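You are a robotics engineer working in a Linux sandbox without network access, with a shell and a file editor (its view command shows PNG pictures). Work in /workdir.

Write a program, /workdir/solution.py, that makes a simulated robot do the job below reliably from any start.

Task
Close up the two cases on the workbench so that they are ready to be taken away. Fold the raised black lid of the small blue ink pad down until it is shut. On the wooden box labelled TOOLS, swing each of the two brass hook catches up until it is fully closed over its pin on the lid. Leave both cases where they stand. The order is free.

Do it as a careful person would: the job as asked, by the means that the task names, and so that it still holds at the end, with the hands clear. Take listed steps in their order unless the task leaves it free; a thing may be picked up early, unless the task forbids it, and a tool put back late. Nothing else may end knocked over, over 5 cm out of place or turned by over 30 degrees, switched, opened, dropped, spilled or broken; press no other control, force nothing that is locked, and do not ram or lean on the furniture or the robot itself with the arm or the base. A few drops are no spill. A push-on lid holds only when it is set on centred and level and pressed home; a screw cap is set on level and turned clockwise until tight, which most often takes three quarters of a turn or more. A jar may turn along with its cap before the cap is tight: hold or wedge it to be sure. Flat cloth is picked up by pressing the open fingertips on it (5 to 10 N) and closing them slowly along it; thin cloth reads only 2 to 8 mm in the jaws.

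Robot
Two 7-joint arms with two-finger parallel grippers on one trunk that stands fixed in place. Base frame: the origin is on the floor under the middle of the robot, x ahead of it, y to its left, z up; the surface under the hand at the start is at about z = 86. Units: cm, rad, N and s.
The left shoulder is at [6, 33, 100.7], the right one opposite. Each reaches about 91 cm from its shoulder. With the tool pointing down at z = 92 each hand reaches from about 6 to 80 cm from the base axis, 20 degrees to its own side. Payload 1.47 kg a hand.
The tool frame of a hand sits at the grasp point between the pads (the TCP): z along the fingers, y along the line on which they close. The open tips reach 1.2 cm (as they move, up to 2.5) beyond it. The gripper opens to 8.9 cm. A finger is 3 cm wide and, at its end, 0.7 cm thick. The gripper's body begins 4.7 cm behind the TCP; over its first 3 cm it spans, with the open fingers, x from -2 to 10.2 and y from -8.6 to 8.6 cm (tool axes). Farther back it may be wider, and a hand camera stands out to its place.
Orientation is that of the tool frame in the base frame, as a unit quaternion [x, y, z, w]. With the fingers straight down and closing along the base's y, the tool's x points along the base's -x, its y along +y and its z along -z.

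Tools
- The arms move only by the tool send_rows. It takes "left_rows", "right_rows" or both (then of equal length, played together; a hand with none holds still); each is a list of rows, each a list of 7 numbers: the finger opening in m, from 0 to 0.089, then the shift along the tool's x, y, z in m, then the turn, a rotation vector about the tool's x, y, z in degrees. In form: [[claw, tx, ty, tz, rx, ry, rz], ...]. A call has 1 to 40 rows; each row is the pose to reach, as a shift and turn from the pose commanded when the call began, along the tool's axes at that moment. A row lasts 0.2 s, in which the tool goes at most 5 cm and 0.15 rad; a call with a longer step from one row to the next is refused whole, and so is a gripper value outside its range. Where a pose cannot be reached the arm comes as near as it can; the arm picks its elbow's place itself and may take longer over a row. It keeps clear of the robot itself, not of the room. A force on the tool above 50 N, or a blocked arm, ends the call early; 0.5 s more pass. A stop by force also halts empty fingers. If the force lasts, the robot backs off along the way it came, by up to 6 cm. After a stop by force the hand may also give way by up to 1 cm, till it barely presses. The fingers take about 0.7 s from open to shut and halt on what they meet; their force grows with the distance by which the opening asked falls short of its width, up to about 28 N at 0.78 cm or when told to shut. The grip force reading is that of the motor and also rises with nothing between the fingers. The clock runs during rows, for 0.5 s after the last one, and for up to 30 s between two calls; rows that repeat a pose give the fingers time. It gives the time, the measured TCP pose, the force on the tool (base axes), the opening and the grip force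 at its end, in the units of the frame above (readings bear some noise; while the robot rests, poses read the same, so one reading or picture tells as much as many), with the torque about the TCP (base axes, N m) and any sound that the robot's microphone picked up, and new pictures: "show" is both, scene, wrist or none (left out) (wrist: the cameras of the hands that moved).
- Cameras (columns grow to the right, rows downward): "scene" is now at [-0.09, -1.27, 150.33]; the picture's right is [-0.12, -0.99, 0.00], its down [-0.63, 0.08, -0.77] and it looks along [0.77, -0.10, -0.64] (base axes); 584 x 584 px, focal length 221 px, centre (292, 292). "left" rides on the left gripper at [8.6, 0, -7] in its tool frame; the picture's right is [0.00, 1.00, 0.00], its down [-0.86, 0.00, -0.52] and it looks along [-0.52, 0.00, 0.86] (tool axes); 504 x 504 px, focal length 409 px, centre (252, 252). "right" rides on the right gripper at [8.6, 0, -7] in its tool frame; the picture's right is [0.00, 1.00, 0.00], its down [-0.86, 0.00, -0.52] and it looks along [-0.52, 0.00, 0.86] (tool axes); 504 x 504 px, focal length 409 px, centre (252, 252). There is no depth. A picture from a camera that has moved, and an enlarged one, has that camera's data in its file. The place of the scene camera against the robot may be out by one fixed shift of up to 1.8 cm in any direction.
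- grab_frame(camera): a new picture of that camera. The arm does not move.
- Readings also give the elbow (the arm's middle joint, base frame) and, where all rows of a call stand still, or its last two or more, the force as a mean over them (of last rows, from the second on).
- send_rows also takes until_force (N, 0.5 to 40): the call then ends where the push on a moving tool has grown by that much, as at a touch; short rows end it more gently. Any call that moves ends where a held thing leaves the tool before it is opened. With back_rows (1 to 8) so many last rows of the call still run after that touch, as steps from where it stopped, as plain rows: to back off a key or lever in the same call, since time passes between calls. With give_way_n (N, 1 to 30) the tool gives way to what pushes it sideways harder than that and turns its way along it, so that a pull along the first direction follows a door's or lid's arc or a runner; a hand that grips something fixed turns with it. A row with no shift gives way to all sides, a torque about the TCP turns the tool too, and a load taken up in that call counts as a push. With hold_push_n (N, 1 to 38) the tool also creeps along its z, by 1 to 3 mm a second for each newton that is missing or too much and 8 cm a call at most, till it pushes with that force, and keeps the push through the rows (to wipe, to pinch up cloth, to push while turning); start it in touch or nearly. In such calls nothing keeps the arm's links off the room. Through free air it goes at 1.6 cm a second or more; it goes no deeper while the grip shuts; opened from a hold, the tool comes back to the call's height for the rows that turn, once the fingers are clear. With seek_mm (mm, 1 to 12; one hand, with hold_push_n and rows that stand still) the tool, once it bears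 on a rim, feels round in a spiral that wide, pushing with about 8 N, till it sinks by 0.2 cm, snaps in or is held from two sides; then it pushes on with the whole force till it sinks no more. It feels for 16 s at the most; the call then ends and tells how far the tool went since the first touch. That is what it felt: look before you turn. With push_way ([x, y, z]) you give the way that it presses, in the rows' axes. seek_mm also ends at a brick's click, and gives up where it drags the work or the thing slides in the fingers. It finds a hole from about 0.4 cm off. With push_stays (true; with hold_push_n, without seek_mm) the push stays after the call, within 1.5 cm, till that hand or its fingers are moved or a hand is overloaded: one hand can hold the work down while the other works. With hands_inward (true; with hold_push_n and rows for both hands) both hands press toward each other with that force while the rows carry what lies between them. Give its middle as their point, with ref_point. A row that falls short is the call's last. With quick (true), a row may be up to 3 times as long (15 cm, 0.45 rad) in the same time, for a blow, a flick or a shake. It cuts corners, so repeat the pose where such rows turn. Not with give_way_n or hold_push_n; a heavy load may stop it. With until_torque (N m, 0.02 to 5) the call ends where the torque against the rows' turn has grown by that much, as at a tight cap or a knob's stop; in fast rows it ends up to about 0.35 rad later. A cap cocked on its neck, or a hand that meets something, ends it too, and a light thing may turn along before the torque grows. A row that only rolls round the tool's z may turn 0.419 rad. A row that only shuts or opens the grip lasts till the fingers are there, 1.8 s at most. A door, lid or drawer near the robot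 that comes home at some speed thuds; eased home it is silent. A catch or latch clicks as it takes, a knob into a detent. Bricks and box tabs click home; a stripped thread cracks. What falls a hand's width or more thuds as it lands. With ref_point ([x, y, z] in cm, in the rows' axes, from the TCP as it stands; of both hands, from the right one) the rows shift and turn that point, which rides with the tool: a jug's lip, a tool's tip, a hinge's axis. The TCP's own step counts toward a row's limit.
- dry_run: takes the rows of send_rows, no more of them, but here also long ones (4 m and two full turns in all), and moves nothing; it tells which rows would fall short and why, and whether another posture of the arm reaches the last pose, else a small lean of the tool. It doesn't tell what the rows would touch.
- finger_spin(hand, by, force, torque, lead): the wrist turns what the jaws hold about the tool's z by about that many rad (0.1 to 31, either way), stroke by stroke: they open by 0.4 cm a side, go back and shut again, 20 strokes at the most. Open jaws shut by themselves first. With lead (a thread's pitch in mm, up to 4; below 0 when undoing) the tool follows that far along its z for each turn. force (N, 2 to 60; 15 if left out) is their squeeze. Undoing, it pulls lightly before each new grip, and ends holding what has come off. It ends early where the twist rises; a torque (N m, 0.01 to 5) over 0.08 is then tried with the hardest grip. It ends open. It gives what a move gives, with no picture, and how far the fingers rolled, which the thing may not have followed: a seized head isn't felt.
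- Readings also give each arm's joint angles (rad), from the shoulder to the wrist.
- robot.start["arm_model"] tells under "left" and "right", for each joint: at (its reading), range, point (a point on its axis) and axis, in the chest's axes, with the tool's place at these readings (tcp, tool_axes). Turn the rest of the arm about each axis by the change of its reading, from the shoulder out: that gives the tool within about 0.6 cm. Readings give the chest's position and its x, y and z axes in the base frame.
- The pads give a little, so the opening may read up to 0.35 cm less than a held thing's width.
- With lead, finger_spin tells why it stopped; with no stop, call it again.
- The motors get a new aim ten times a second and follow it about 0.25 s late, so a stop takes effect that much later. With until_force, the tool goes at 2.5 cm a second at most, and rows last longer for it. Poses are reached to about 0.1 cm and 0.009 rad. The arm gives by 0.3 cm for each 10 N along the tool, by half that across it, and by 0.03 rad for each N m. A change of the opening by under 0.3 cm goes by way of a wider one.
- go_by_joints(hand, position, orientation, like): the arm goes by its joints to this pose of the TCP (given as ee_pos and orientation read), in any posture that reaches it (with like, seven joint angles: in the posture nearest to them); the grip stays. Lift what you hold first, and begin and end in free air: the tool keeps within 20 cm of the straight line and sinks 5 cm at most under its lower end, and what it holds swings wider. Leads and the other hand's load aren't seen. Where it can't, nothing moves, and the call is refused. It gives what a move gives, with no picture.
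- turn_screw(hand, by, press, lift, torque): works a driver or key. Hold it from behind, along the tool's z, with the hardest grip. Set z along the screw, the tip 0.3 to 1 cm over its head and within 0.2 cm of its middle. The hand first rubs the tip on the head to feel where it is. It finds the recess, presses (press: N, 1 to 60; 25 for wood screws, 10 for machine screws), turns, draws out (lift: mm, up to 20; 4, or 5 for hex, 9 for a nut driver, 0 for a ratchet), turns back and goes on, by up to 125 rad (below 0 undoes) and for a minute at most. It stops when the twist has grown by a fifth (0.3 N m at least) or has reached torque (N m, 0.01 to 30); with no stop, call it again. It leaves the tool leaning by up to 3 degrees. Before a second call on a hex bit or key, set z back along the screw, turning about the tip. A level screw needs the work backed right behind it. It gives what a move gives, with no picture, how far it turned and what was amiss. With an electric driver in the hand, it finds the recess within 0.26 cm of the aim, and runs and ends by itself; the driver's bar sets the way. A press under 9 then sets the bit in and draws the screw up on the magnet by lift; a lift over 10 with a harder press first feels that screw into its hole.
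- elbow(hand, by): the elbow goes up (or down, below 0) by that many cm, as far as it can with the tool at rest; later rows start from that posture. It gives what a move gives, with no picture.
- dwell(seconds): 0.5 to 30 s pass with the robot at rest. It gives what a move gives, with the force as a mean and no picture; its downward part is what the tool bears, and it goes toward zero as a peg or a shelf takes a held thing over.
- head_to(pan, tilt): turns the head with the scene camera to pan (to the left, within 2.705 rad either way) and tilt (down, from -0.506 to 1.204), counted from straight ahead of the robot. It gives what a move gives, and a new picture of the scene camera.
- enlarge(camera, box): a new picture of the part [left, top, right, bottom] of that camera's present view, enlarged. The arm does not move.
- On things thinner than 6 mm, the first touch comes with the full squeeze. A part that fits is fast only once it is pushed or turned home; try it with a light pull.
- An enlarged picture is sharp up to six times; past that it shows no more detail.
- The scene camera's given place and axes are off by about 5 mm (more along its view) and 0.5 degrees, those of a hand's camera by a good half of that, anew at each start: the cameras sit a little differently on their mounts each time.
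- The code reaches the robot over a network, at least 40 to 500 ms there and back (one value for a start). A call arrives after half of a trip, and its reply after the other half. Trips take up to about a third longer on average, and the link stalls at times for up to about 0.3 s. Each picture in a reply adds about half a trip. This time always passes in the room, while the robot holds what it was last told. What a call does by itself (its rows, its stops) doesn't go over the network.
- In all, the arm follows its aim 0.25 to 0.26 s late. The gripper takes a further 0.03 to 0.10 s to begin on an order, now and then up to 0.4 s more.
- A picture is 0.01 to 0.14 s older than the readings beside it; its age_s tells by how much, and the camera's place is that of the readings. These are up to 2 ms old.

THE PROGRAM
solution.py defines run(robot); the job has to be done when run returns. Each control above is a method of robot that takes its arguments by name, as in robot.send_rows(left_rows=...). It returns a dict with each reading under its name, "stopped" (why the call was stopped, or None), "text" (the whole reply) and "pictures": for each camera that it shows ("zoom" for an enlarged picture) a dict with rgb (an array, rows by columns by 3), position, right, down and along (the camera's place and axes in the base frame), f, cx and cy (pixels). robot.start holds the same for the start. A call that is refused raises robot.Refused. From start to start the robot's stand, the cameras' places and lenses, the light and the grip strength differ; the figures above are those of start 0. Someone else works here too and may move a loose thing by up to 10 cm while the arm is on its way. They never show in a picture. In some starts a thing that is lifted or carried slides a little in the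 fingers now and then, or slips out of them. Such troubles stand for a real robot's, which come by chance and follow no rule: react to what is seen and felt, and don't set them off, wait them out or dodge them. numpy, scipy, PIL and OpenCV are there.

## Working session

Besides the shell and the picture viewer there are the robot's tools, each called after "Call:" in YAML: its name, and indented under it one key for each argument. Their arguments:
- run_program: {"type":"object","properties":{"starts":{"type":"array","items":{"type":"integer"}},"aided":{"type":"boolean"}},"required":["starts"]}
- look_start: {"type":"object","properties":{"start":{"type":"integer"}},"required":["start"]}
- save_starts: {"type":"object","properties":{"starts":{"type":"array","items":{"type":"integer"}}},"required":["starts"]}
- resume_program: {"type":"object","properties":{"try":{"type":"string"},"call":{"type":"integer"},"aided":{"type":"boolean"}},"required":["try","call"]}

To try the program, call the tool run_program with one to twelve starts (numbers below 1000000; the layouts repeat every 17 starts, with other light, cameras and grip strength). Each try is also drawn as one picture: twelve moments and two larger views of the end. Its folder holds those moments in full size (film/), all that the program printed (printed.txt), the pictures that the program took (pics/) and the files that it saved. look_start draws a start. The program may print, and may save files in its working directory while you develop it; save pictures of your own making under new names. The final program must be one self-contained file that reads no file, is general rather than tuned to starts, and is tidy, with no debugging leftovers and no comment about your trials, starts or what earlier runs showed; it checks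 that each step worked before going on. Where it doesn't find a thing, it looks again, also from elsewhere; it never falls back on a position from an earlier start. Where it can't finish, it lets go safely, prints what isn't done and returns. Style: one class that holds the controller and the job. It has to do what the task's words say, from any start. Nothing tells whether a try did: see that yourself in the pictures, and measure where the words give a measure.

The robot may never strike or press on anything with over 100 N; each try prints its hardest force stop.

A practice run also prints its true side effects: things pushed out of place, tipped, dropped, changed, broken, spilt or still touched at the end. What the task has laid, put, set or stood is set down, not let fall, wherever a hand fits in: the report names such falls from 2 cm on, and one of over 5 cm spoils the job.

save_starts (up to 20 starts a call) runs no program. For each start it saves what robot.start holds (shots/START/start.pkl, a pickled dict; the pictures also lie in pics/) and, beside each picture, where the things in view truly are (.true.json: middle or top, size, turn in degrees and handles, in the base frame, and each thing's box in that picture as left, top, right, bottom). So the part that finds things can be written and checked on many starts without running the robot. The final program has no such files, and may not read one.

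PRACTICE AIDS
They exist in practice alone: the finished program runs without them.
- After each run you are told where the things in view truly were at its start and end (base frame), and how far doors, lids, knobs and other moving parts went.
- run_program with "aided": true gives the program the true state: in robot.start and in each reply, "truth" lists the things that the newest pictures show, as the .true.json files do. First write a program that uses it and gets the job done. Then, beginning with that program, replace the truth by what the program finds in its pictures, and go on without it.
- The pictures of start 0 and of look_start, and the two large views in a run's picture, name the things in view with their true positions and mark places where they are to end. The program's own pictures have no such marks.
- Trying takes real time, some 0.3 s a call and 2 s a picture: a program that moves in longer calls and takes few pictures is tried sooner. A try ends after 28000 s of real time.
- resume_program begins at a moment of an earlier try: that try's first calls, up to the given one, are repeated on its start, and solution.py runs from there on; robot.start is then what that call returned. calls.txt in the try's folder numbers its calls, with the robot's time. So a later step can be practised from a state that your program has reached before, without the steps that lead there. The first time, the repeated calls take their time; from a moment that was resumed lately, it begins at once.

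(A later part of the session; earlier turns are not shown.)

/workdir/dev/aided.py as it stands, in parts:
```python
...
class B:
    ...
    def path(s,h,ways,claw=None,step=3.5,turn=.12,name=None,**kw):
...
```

```bash
cd /workdir; grep -h "^right" runs/010_start5/printed.txt | sed -n '10,14p' | sed 's/ q \[[^]]*\] elb \[[^]]*\]//'; echo; grep -c THUD runs/010_*/printed.txt | tr '\n' ' '; echo; grep MOVED runs/010_*/printed.txt; echo; for s in 2 3 4 6 7 8 9 10 11 12 13; do grep -h "^right" runs/010_start$s/printed.txt | sed -n '12,13p' | sed 's/ q \[[^]]*\] elb \[[^]]*\]//; s/goal \[[^]]*\]//' | tr '\n' '|' | cut -c1-250; echo; done
```

```text
right None 5 goal [ 51.23 -14.67  96.88] err [ 0.02 -0.27  0.01] 0.009 F [-0.3, 0.3, -0.2] stop  t 32.6  [-0.0, 70.0, 70.0, -0.0]
right None 7 goal [ 54.73 -14.67  96.88] err [0.08 0.06 0.18] 0.004 F [-0.2, 0.4, -0.1] stop  t 34.5  [-0.0, 70.0, 70.0, -0.0]
right None 19 goal [ 54.73 -13.85 101.82] err [-0.08  0.08 -0.06] 0.006 F [-0.2, -1.2, -0.5] stop  t 38.9  [-0.0, 70.0, 15.2, -0.0]
right None 22 goal [ 54.73 -11.9  102.46] err [-0.   -1.78 -0.71] 0.002 F [-0.2, 0.2, -0.3] stop stopped in row 2 (ri t 39.9  [-0.0, 70.0, 10.5, -0.0]
right None 5 goal [ 50.73 -14.48 101.75] err [-0.11 -0.08  0.04] 0.009 F [0.0, 0.0, -0.6] stop  t 41.5  [-0.0, 70.0, 10.5, -0.0]

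runs/010_start10/printed.txt:1 runs/010_start11/printed.txt:1 runs/010_start12/printed.txt:1 runs/010_start13/printed.txt:1 runs/010_start2/printed.txt:1 runs/010_start3/printed.txt:1 runs/010_start4/printed.txt:1 runs/010_start5/printed.txt:1 runs/010_start6/printed.txt:1 runs/010_start7/printed.txt:1 runs/010_start8/printed.txt:1 runs/010_start9/printed.txt:1 
runs/010_start10/printed.txt:   !!! MOVED ink pad [42.0, 0.0, 86.8] [41.9, 0.5, 86.8] 0.0 21.7
runs/010_start12/printed.txt:   !!! MOVED ink pad [42.0, 0.0, 86.8] [42.0, 0.3, 86.8] 0.0 20.5
runs/010_start2/printed.txt:   !!! MOVED ink pad [42.0, 0.0, 86.8] [41.8, 0.5, 86.8] 0.0 21.2
runs/010_start3/printed.txt:   !!! MOVED ink pad [42.0, -5.0, 86.8] [41.9, -4.6, 86.8] 0.0 21.2
runs/010_start5/printed.txt:   !!! MOVED ink pad [42.0, 0.0, 86.8] [41.8, 0.4, 86.8] 0.0 20.9
runs/010_start6/printed.txt:   !!! MOVED ink pad [42.0, -5.0, 86.8] [41.9, -4.6, 86.8] 0.0 20.3

right None 19  err [0.04 0.08 0.01] 0.002 F [0.2, -0.9, -1.7] stop  t 41.5  [-0.0, 70.0, 13.8, -0.0]|right None 21  err [-0.03 -1.2  -0.11] 0.0 F [-0.5, -1.0, -0.2] stop stopped in row 12 (r t 44.6  [-0.0, 70.0, -0.0, -0.0]|

right None 19  err [0.06 0.01 0.  ] 0.005 F [-0.6, 0.2, -0.4] stop  t 39.9  [-0.0, 70.0, 15.8, -0.0]|right None 22  err [ 0.04 -1.21 -0.1 ] 0.005 F [0.5, -0.3, -1.1] stop stopped in row 13 (r t 42.9  [-0.0, 70.0, -0.0, -0.0]|

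right None 19  err [-0.02 -0.02  0.  ] 0.006 F [0.0, -2.5, 0.8] stop  t 39.1  [-0.0, 70.0, 16.5, -0.0]|right None 22  err [ 0.05 -1.22 -0.11] 0.003 F [0.5, -0.2, -0.5] stop stopped in row 12 (r t 42.0  [-0.0, 70.0, -0.0, -0.0]|

right None 19  err [ 0.08 -0.   -0.02] 0.007 F [-0.7, -0.5, 0.5] stop  t 39.4  [-0.0, 70.0, 15.6, -0.0]|right None 22  err [ 0.03 -1.22 -0.1 ] 0.002 F [-0.5, -0.9, 0.2] stop stopped in row 12 (r t 42.4  [-0.0, 70.0, -0.0, -0.0]|

right None 19  err [0.02 0.05 0.1 ] 0.01 F [-0.3, -1.3, 0.9] stop  t 42.7  [-0.0, 70.0, 13.7, -0.0]|right None 21  err [ 0.01 -1.21 -0.11] 0.005 F [-0.5, 0.0, -0.7] stop stopped in row 13 (r t 46.2  [-0.0, 70.0, -0.0, -0.0]|

right None 19  err [-0.03 -0.03 -0.01] 0.009 F [-0.2, -2.8, 0.8] stop  t 37.9  [-0.0, 70.0, 16.4, -0.0]|right None 22  err [ 0.05 -1.23 -0.08] 0.004 F [-0.6, -1.3, 0.2] stop stopped in row 12 (r t 41.0  [-0.0, 70.0, -0.0, -0.0]|

right None 19  err [-0.05  0.1  -0.04] 0.003 F [0.0, -1.6, -0.3] stop  t 42.9  [-0.0, 70.0, 14.3, -0.0]|right None 21  err [-0.04 -1.2  -0.23] 0.005 F [0.6, -1.0, 0.8] stop stopped in row 10 (r t 45.7  [-0.0, 70.0, -0.0, -0.0]|

right None 19  err [-0.04  0.16  0.04] 0.002 F [0.6, -1.8, -1.1] stop  t 42.1  [-0.0, 70.0, 12.4, -0.0]|right None 20  err [ 0.03 -1.23 -0.28] 0.002 F [0.6, -1.7, 0.2] stop stopped in row 9 (ri t 44.6  [-0.0, 70.0, -0.0, -0.0]|

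right None 19  err [ 0.03  0.02 -0.01] 0.008 F [-0.3, -0.5, 0.2] stop  t 41.0  [-0.0, 70.0, 15.3, -0.0]|right None 22  err [-0.   -1.21 -0.05] 0.0 F [-0.5, -1.4, 0.4] stop stopped in row 13 (r t 44.3  [-0.0, 70.0, -0.0, -0.0]|

right None 19  err [-0.05 -0.    0.06] 0.002 F [-0.7, -1.9, -0.6] stop  t 41.4  [-0.0, 70.0, 15.5, -0.0]|right None 22  err [-0.1  -1.22 -0.22] 0.006 F [0.0, -1.5, 0.2] stop stopped in row 12 (r t 44.5  [-0.0, 70.0, -0.0, -0.0]|

right None 19  err [-0.04  0.07  0.09] 0.003 F [-1.7, -2.1, -0.1] stop  t 45.0  [-0.0, 70.0, 14.4, -0.0]|right None 21  err [ 0.07 -1.22 -0.16] 0.003 F [0.3, -0.6, -0.1] stop stopped in row 10 (r t 47.9  [-0.0, 70.0, -0.0, -0.0]|
```

```bash
cd /workdir && ls && ls dev && cat dev/aided.py
```

```text
dev
pics
runs
shots
solution.py
start0
aided.py
base.py
sheet.py
tri.py
import numpy as np, pickle
from scipy.spatial.transform import Rotation as Rot
UP=np.array([0,0,1.])
def tool(pitch=0., yaw=0., lean=0.):
    return Rot.from_euler('ZXY',[yaw,lean,-pitch],degrees=True)*Rot.from_quat([0,1,0,0])
class B:
    def __init__(s, robot):
        s.r=robot; s.last=robot.start; s.claw={'left':8.9,'right':8.9}; s.n=0; s.T={}; s.note(robot.start)
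    def note(s,r):
        for t in r.get('truth',[]):
            o=s.T.get(t['name'])
            if o and t['name'] in('ink pad','tool box') and np.linalg.norm(np.subtract(o['centre'],t['centre']))>.25:
                print('   !!! MOVED',t['name'],o['centre'],t['centre'],t['yaw'],s.last['time_s'])
            s.T[t['name']]=t
    def pose(s,h):
        return np.array(s.last[h+'_ee_pos'],float), Rot.from_quat(s.last[h+'_orientation'])
    def path(s,h,ways,claw=None,step=3.5,turn=.12,name=None,**kw):
        p0,R0=s.pose(h)
        if claw is not None: s.claw[h]=claw
        rows=[]; p,R=p0,R0
        for q,Q in ways:
            q=np.array(q,float)
            n=int(max(1,np.ceil(np.linalg.norm(q-p)/step),np.ceil((R.inv()*Q).magnitude()/turn)))
            rv=(R.inv()*Q).as_rotvec()
            for i in range(1,n+1):
                pi=p+(q-p)*i/n; Ri=R*Rot.from_rotvec(rv*i/n)
                rows.append([s.claw[h]/100,*(R0.inv().apply(pi-p0)/100),*np.degrees((R0.inv()*Ri).as_rotvec())])
            p,R=q,Q
        rows=[[min(float(v),.089) if i==0 else float(v) for i,v in enumerate(r)] for r in rows]
        if name: kw['show']='wrist'
        s.last=L=s.r.send_rows(**{h+'_rows':rows},**kw)
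        s.note(L)
        if name: s.save(name,L)
        print(h,name,len(rows),'goal',np.round(p,2),'err',np.round(L[h+'_ee_pos']-p,2),round(float((s.pose(h)[1].inv()*R).magnitude()),3),'F',L[h+'_ft_force'],'stop',(L['stopped'] or '')[:20],'t',L['time_s'],'q',L[h+'_joint angles'],'elb',L[h+'_elbow'],'THUD' if 'thud' in L['text'] else '',[t['now'] for t in L.get('truth',[]) if 'now' in t])
        return L
    def save(s,name,rep):
        s.n+=1
        rep=dict(rep); rep['T']=dict(s.T)
        pickle.dump(rep,open('%02d_%s.pkl'%(s.n,name),'wb'))
def run(robot):
    b=B(robot); T=b.T
    b.path('left',[([36,30,122],tool())]); b.path('right',[([36,-28,122],tool())])
    r=robot.head_to(pan=0,tilt=.8); b.note(r); b.save('head',r)
    p=r['pictures']['scene']; h=int(p['f']*.5)
    r=robot.enlarge(camera='scene',box=[292-h,292-h,292+h,292+h]); b.save('headzoom',r)
    hand='right'
    def padframe():
        t=T['ink pad lid']; ax=np.array(t['axis']); a=np.cross(UP,ax)
        return np.array(t['pivot']),a,np.degrees(np.arctan2(-ax[1],-ax[0])),t['now']
    def lidpose(th,s,tau,gap=2.6):
        H,a,yaw,_=padframe()
        R=tool(0,yaw,tau); t=np.radians(th)
        E=H+8*(np.cos(t)*a+np.sin(t)*UP)
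        return E-R.apply([0,-gap/2,2.35-s]),R
    H,a,yaw,th=padframe()
    b.path(hand,[(H+3.6*a+[0,0,24],tool(-12,yaw))],name='padfar')
    for k in range(2):
        H,a,yaw,th=padframe()
        p,R=lidpose(th,-3,0); p=p+1.3*a
        b.path(hand,[(p,R)],claw=2.6,name='padnear')
        if np.linalg.norm(padframe()[0]-H)<.3: break
    p,R=lidpose(th,1.8,0); p=p+1.3*a
    b.path(hand,[(p,R)],step=.5,until_force=3,name='padin')
    ths=np.r_[np.linspace(th-10,20,15),np.linspace(17,-1,16)]
    w=[lidpose(t,np.interp(t,[0,20,50],[1.1,1.6,1.8]),np.interp(t,[25,90],[40,0])) for t in ths]
    w+=[(w[-1][0]+k*.4*a,w[-1][1]) for k in (1,2,3,4)]
    b.path(hand,w,step=2,until_force=3,name='pad0')
    b.path(hand,[(w[-1][0]+a+4*UP,w[-1][1]),(p+4.8*UP+3*a,R)],step=2,name='padshut')
    b.path(hand,[(H+3.6*a+[0,0,24],tool(-12,yaw))],claw=8.9,name='padshutfar')
    for hand,sg in (('right',-1),('left',1)):
        def frame():
            t=T[hand+' tool box catch']; n=np.array(t['axis'])*sg
            return np.array(t['pivot']),n,sg*np.cross(UP,-n),np.degrees(np.arctan2(-n[1],-n[0]))
        P,n,o,yaw=frame()
        b.path(hand,[(P+17*n-5*o+13*UP,tool(30,yaw))],name=hand+'far')
        for k in range(2):
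            P,n,o,yaw=frame()
            b.path(hand,[(P+8*n+1.5*o+7*UP,tool(50,yaw))],name=hand+'near')
            if np.linalg.norm(frame()[0]-P)<.3: break
        R=tool(55,yaw)
        def hook(th,v,back=0,extra=0):
            a=np.radians(th); u=1.3
            c=P+(2.4+back)*n+(u*np.cos(a)+v*np.sin(a)-extra)*o+(-u*np.sin(a)+v*np.cos(a))*UP
            return (c-R.apply([-1.5,-1.1*sg,2.45-1.6/np.sin(np.radians(55))]),R)
        b.path(hand,[hook(95,3.2,3.5)],claw=0,step=2,until_force=3)
        b.path(hand,[hook(95,3.2)],step=.5,until_force=3)
        b.path(hand,[hook(t,np.interp(t,[0,70],[4,3.2])) for t in np.linspace(85,15,8)],step=.35,until_force=4)
        b.path(hand,[hook(0,4),hook(0,4,0,1.)],step=.1,until_force=2.5)
        p,_=b.pose(hand)
        b.path(hand,[(p+o*.8,R),(p+o*.8+4*n,R)],step=1)
        b.path(hand,[(P+8*n+1.5*o+7*UP,tool(50,yaw))],claw=8.9,name=hand+'shut')
        b.path(hand,[(P+17*n-5*o+13*UP,tool(30,yaw))],name=hand+'shutfar')
        b.path(hand,[([36,29*sg,122],tool())])
```

```bash
cd /workdir && cat dev/sheet.py && ls runs && ls runs/010_start2 && cat shots/0/pics/000_scene.true.json | head -150
```

```text
import sys,glob,pickle
from PIL import Image,ImageDraw
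def sheet(ims,out,w=360,n=5):
    im=Image.new('RGB',(w*n,w*((len(ims)+n-1)//n)))
    for i,(name,a) in enumerate(ims):
        a=a.resize((w,w)); ImageDraw.Draw(a).text((3,3),name,fill=(255,0,255)); im.paste(a,((i%n)*w,(i//n)*w))
    im.save(out)
if __name__=='__main__':
    ims=[]
    for pat in sys.argv[1:]:
      for f in sorted(glob.glob(pat)):
        if f.endswith('.png'):
            a=Image.open(f).convert('RGB')
        else:
            a=Image.fromarray(list(pickle.load(open(f,'rb'))['pictures'].values())[0]['rgb'])
        ims.append((f[5:],a.rotate(180) if a.size[0]==504 else a))
    sheet(ims,'pics/c1.png')
002_start0
003_start0
004_start0
005_start1
006_start1
007_start1
008_start1
009_start1
010_start10
010_start11
010_start12
010_start13
010_start2
010_start3
010_start4
010_start5
010_start6
010_start7
010_start8
010_start9
01_head.pkl
02_headzoom.pkl
03_padfar.pkl
04_padnear.pkl
05_padin.pkl
06_pad0.pkl
07_padshut.pkl
08_padshutfar.pkl
09_rightfar.pkl
10_rightnear.pkl
11_rightshut.pkl
12_rightshutfar.pkl
13_leftfar.pkl
14_leftnear.pkl
15_leftshut.pkl
16_leftshutfar.pkl
calls.txt
film
film.png
pics
printed.txt
solution.py
{"time_s": 0.0, "things": [{"name": "ink pad lid", "centre": [42.0, -0.5, 91.5], "handles": [[42.0, 0.1, 94.9]], "moves": "turns", "axis": [-1.0, 0.0, 0.0], "pivot": [42.0, -1.3, 87.6], "now": 100.2, "shut_open": [0.0, 150.0], "box": [269, 331, 277, 374]}, {"name": "left tool box catch", "centre": [57.7, 12.0, 99.6], "handles": [[56.8, 13.1, 99.7]], "moves": "turns", "axis": [-1.0, 0.0, 0.0], "pivot": [58.4, 9.5, 99.4], "now": 70.0, "shut_open": [0.0, 70.0], "box": [223, 296, 234, 306]}, {"name": "right tool box catch", "centre": [57.7, -18.1, 99.6], "handles": [[56.8, -19.1, 99.7]], "moves": "turns", "axis": [1.0, 0.0, 0.0], "pivot":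 [58.4, -15.5, 99.4], "now": 70.0, "shut_open": [0.0, 70.0], "box": [310, 288, 327, 298]}, {"name": "ink pad", "centre": [42.0, -5.0, 86.8], "size": [11.0, 7.2, 1.6], "yaw": 0.0, "tilt": 0, "foot_top_z": [86.0, 87.6], "box": [275, 343, 301, 377]}, {"name": "tool box lid", "centre": [67.9, -3.0, 103.5], "handles": [[57.4, -3.0, 103.5]], "moves": "turns", "axis": [0.0, 1.0, 0.0], "pivot": [78.6, -3.0, 103.0], "now": -0.0, "shut_open": [0.0, 105.0], "box": [230, 254, 328, 294]}, {"name": "tool box", "centre": [68.4, -3.0, 94.5], "size": [36.0, 20.0, 17.0], "yaw": -90.0, "tilt": 0, "foot_top_z": [86.0, 103.0], "box": [221, 285, 328, 328]}]}
```

```bash
cd /workdir && python3 dev/sheet.py 'runs/010_start5/*.pkl'
```

```text
(no output)
```

View /workdir/pics/c1.png

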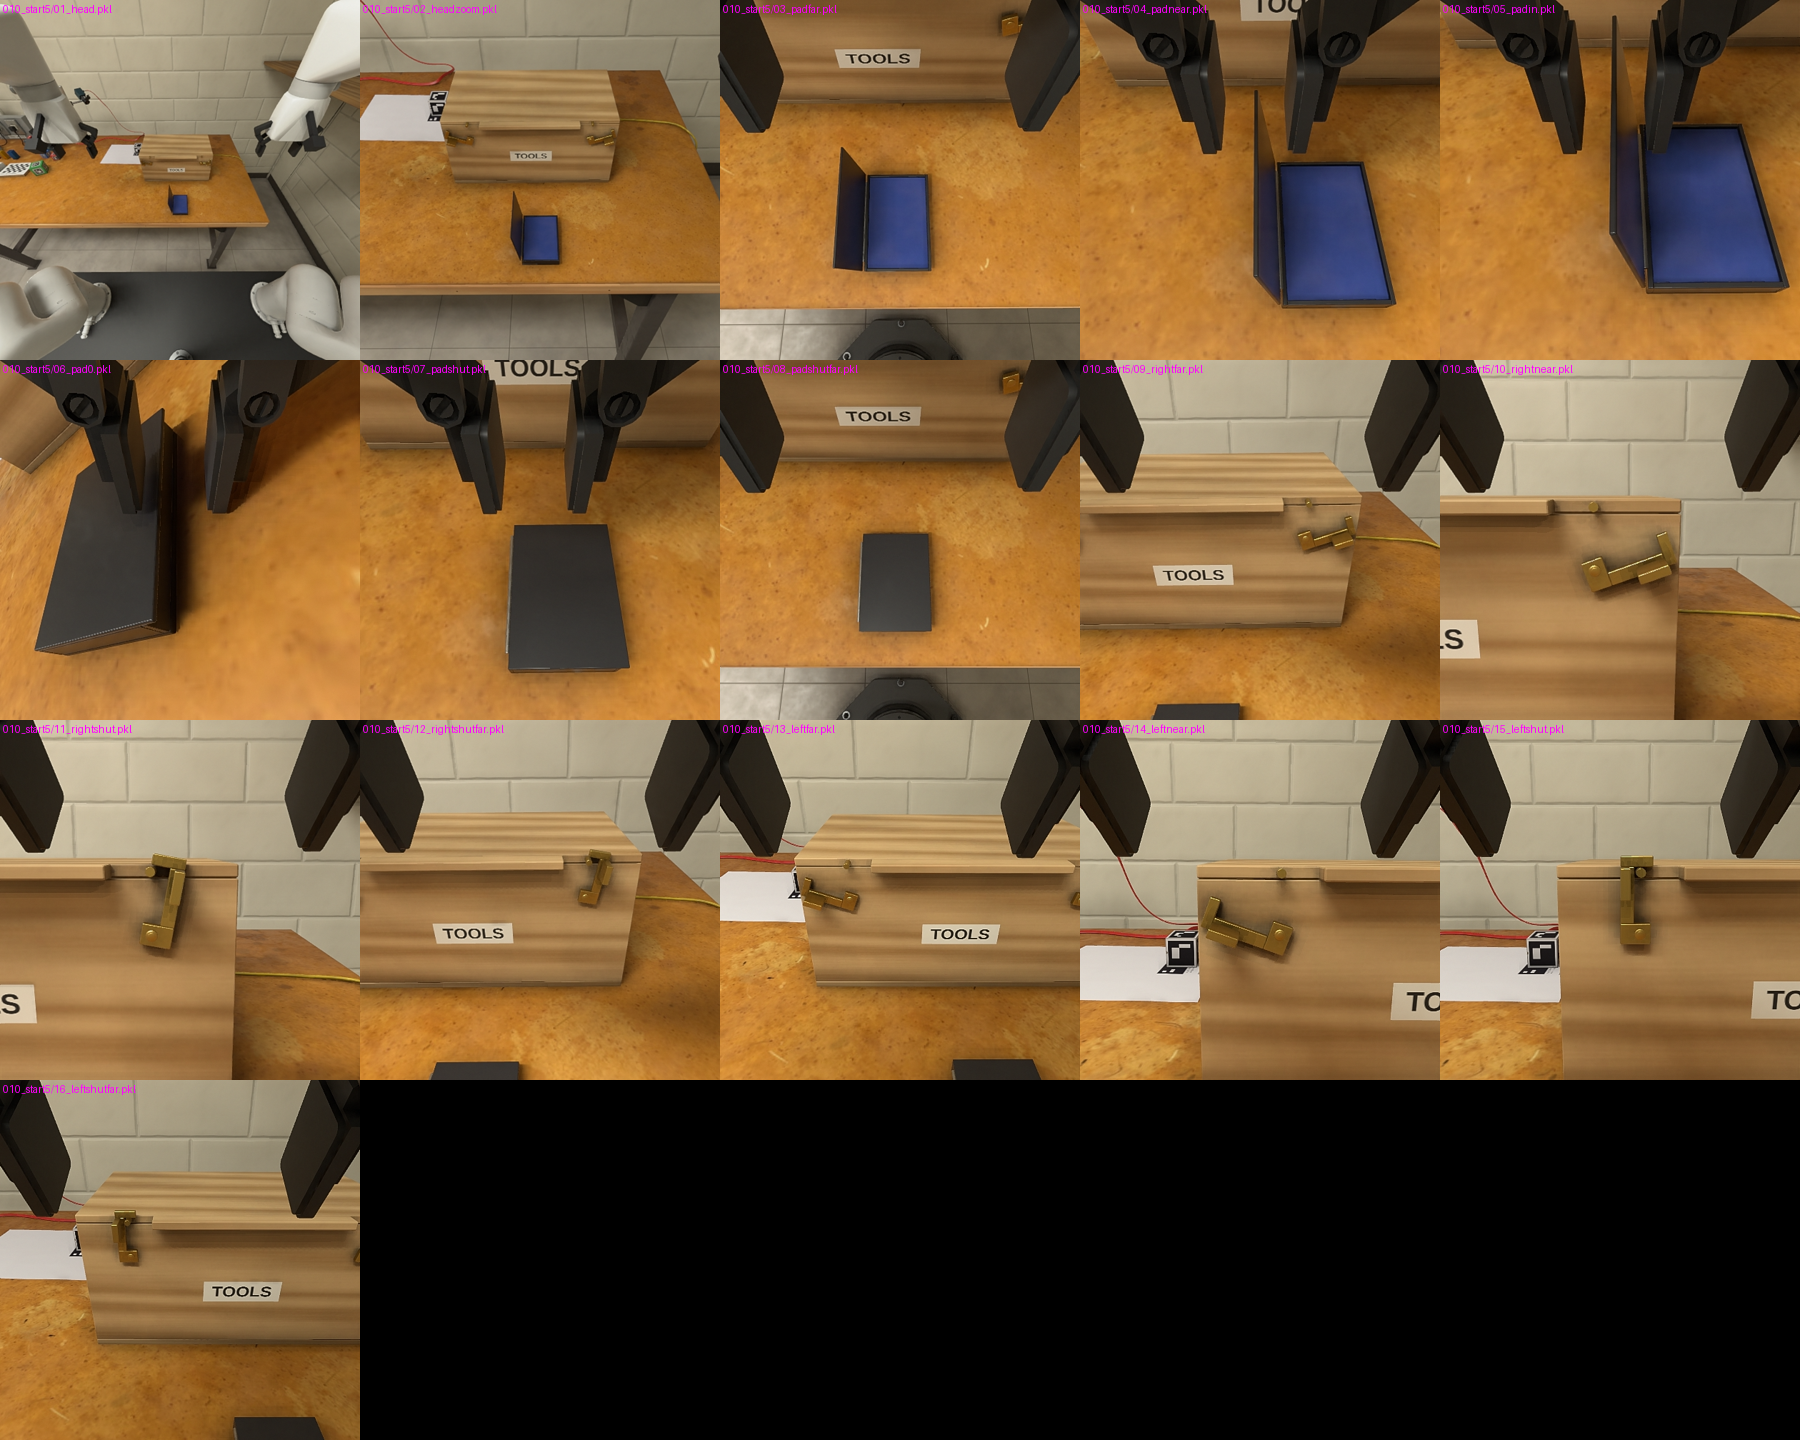

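```bash
cd /workdir && cat > dev/vis.py <<'EOF'
import itertools
import cv2, numpy as np
from scipy.spatial.transform import Rotation as Rot
UP=np.array([0,0,1.])
def turn(axis,deg):
    return Rot.from_euler(axis,deg,degrees=True).as_matrix()
def pad_blocks(s):
    lid=turn('x',-s[4]); H=np.array([0,3.7,1.6]); I=np.eye(3); O=np.zeros(3)
    return [('case',I,O,(-5.5,-3.6,0),(5.5,3.6,1.6)),
            ('case',I,O,(-5.2,-3.3,1.6),(5.2,3.3,1.6)),
            (4,lid,H,(-5.5,-7.95,0),(5.5,0,.2))]
def box_blocks(s):
    I=np.eye(3); O=np.zeros(3)
    B=[('case',I,O,(0,-18,0),(20,18,17)),
       ('case',I,O,(0,-18,17),(20,18,18)),
       ('case',I,O,(-2,-10,17),(0,10,18)),
       ('case',I,O,(0,-4.5,7.1),(0,4.5,9.9))]
    for k,sg in ((4,1),(5,-1)):
        M=np.diag([-1.,sg,1]); P=np.array([0,12.5*sg,13.4]); A=M@turn('x',-s[k])
        B+=[('case',M,P,(0,-.28,3.8),(1.2,.28,4.36)),
            (k,A,P,(0,-.68,-.7),(.7,1.3,.7)),
            (k,A,P,(0,.5,.7),(.6,1.3,4.38)),
            (k,A,P,(0,-.75,4.38),(.65,1.3,5.02)),
            (k,A,P,(.6,.7,2.5),(2.4,1.3,4.35))]
    return B
def place(model,s):
    R=turn('z',s[3])
    return [(n,R@A,s[:3]+R@t,np.array(lo,float),np.array(hi,float)) for n,A,t,lo,hi in model(s)]
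def project(pic,P):
    d=P-np.array(pic['position'])
    z=np.maximum(d@np.array(pic['along']),1e-3)
    return np.stack([pic['cx']+pic['f']*(d@np.array(pic['right']))/z,pic['cy']+pic['f']*(d@np.array(pic['down']))/z],-1)
def edge_points(blocks,spacing):
    idx=[];pts=[];dirs=[]
    for b,(n,A,t,lo,hi) in enumerate(blocks):
        for ax in range(3):
            L=hi[ax]-lo[ax]
            if L<.3: continue
            m=int(np.clip(L/spacing,2,24))
            i,j=(ax+1)%3,(ax+2)%3
            for a,c in itertools.product({lo[i],hi[i]},{lo[j],hi[j]}):
                p=np.empty((m,3)); p[:,ax]=lo[ax]+L*(np.arange(m)+.5)/m; p[:,i]=a; p[:,j]=c
                idx+= [b]*m; pts.append(p); dirs+=[np.eye(3)[ax]]*m
    return np.array(idx),np.vstack(pts),np.array(dirs)
def world(blocks,idx,pts):
    A=np.array([b[1] for b in blocks]); t=np.array([b[2] for b in blocks])
    return np.einsum('nij,nj->ni',A[idx],pts)+t[idx]
def visible(blocks,pic,P):
    eye=np.array(pic['position']); ok=np.ones(len(P),bool)
    for n,A,t,lo,hi in blocks:
        if np.min(hi-lo)<.1: continue
        o=(eye-t)@A; d=(P-eye)@A+1e-9
        a=(lo+.02-o)/d; b=(hi-.02-o)/d
        near=np.minimum(a,b).max(1); far=np.maximum(a,b).min(1)
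        ok&=~((near<far)&(near<1))
    uv=project(pic,P); h,w=pic['rgb'].shape[:2]
    return ok&(uv>2).all(1)&(uv<[w-3,h-3]).all(1)
EOF
cat > dev/data.py <<'EOF'
import pickle,glob,numpy as np,cv2
from vis import *
def load(f):
    r=pickle.load(open(f,'rb')); return r,list(r['pictures'].values())[0]
def truth(r):
    T=r['T']; p=T['ink pad']; b=T['tool box']
    ax=np.array(T['ink pad lid']['axis']); yaw=np.degrees(np.arctan2(-ax[1],-ax[0]))
    H=np.array(T['ink pad lid']['pivot'])
    pad=np.r_[H-turn('z',yaw)@[0,3.7,1.6],yaw,T['ink pad lid']['now']]
    l,rr=T['left tool box catch'],T['right tool box catch']
    by=b['yaw']+90
    box=np.r_[np.array(b['centre'])+turn('z',by)@[-10,0,-8.5],by,l['now'],rr['now']]
    return pad,box
def draw(pic,model,s,scale=2,col=(0,255,0),im=None,spacing=.15):
    B=place(model,s); idx,pts,dirs=edge_points(B,spacing); P=world(B,idx,pts)
    uv=project(pic,P[visible(B,pic,P)])
    if im is None: im=cv2.resize(pic['rgb'],None,fx=scale,fy=scale,interpolation=cv2.INTER_CUBIC)
    for u,v in uv: cv2.circle(im,(int(round(u*scale-.5)),int(round(v*scale-.5))),1,col,-1)
    return im
def save(ims,out='pics/c1.png',n=2):
    h,w=ims[0].shape[:2]
    ims=[cv2.resize(i,(w,h)) for i in ims]
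    while len(ims)%n: ims.append(np.zeros_like(ims[0]))
    cv2.imwrite(out,np.vstack([np.hstack(ims[i:i+n]) for i in range(0,len(ims),n)])[...,::-1])
EOF
cat > /tmp/t1.py <<'EOF'
import sys; sys.path.insert(0,'dev')
from data import *
ims=[]
for n in ('03_padfar','04_padnear','09_rightfar','11_rightshut'):
    r,pic=load(f'runs/010_start5/{n}.pkl'); pad,box=truth(r); print(pad,box,pic['cx'],pic['rgb'].shape)
    im=draw(pic,pad_blocks,pad); im=draw(pic,box_blocks,box,im=im); ims.append(im[::-1,::-1].copy())
save(ims)
EOF
python3 /tmp/t1.py
```

```text
[ 42.    0.   86.   -0.  100.2] [58.4  2.  86.   0.  70.  70. ] 252.0 (504, 504, 3)
[ 42.    0.   86.   -0.  100.2] [58.4  2.  86.   0.  70.  70. ] 252.0 (504, 504, 3)
[41.8  0.4 86.  -0.  -0. ] [58.4  2.  86.   0.  70.  70. ] 252.0 (504, 504, 3)
[41.8  0.4 86.  -0.  -0. ] [58.4  2.  86.   0.  70.  10.5] 252.0 (504, 504, 3)
```

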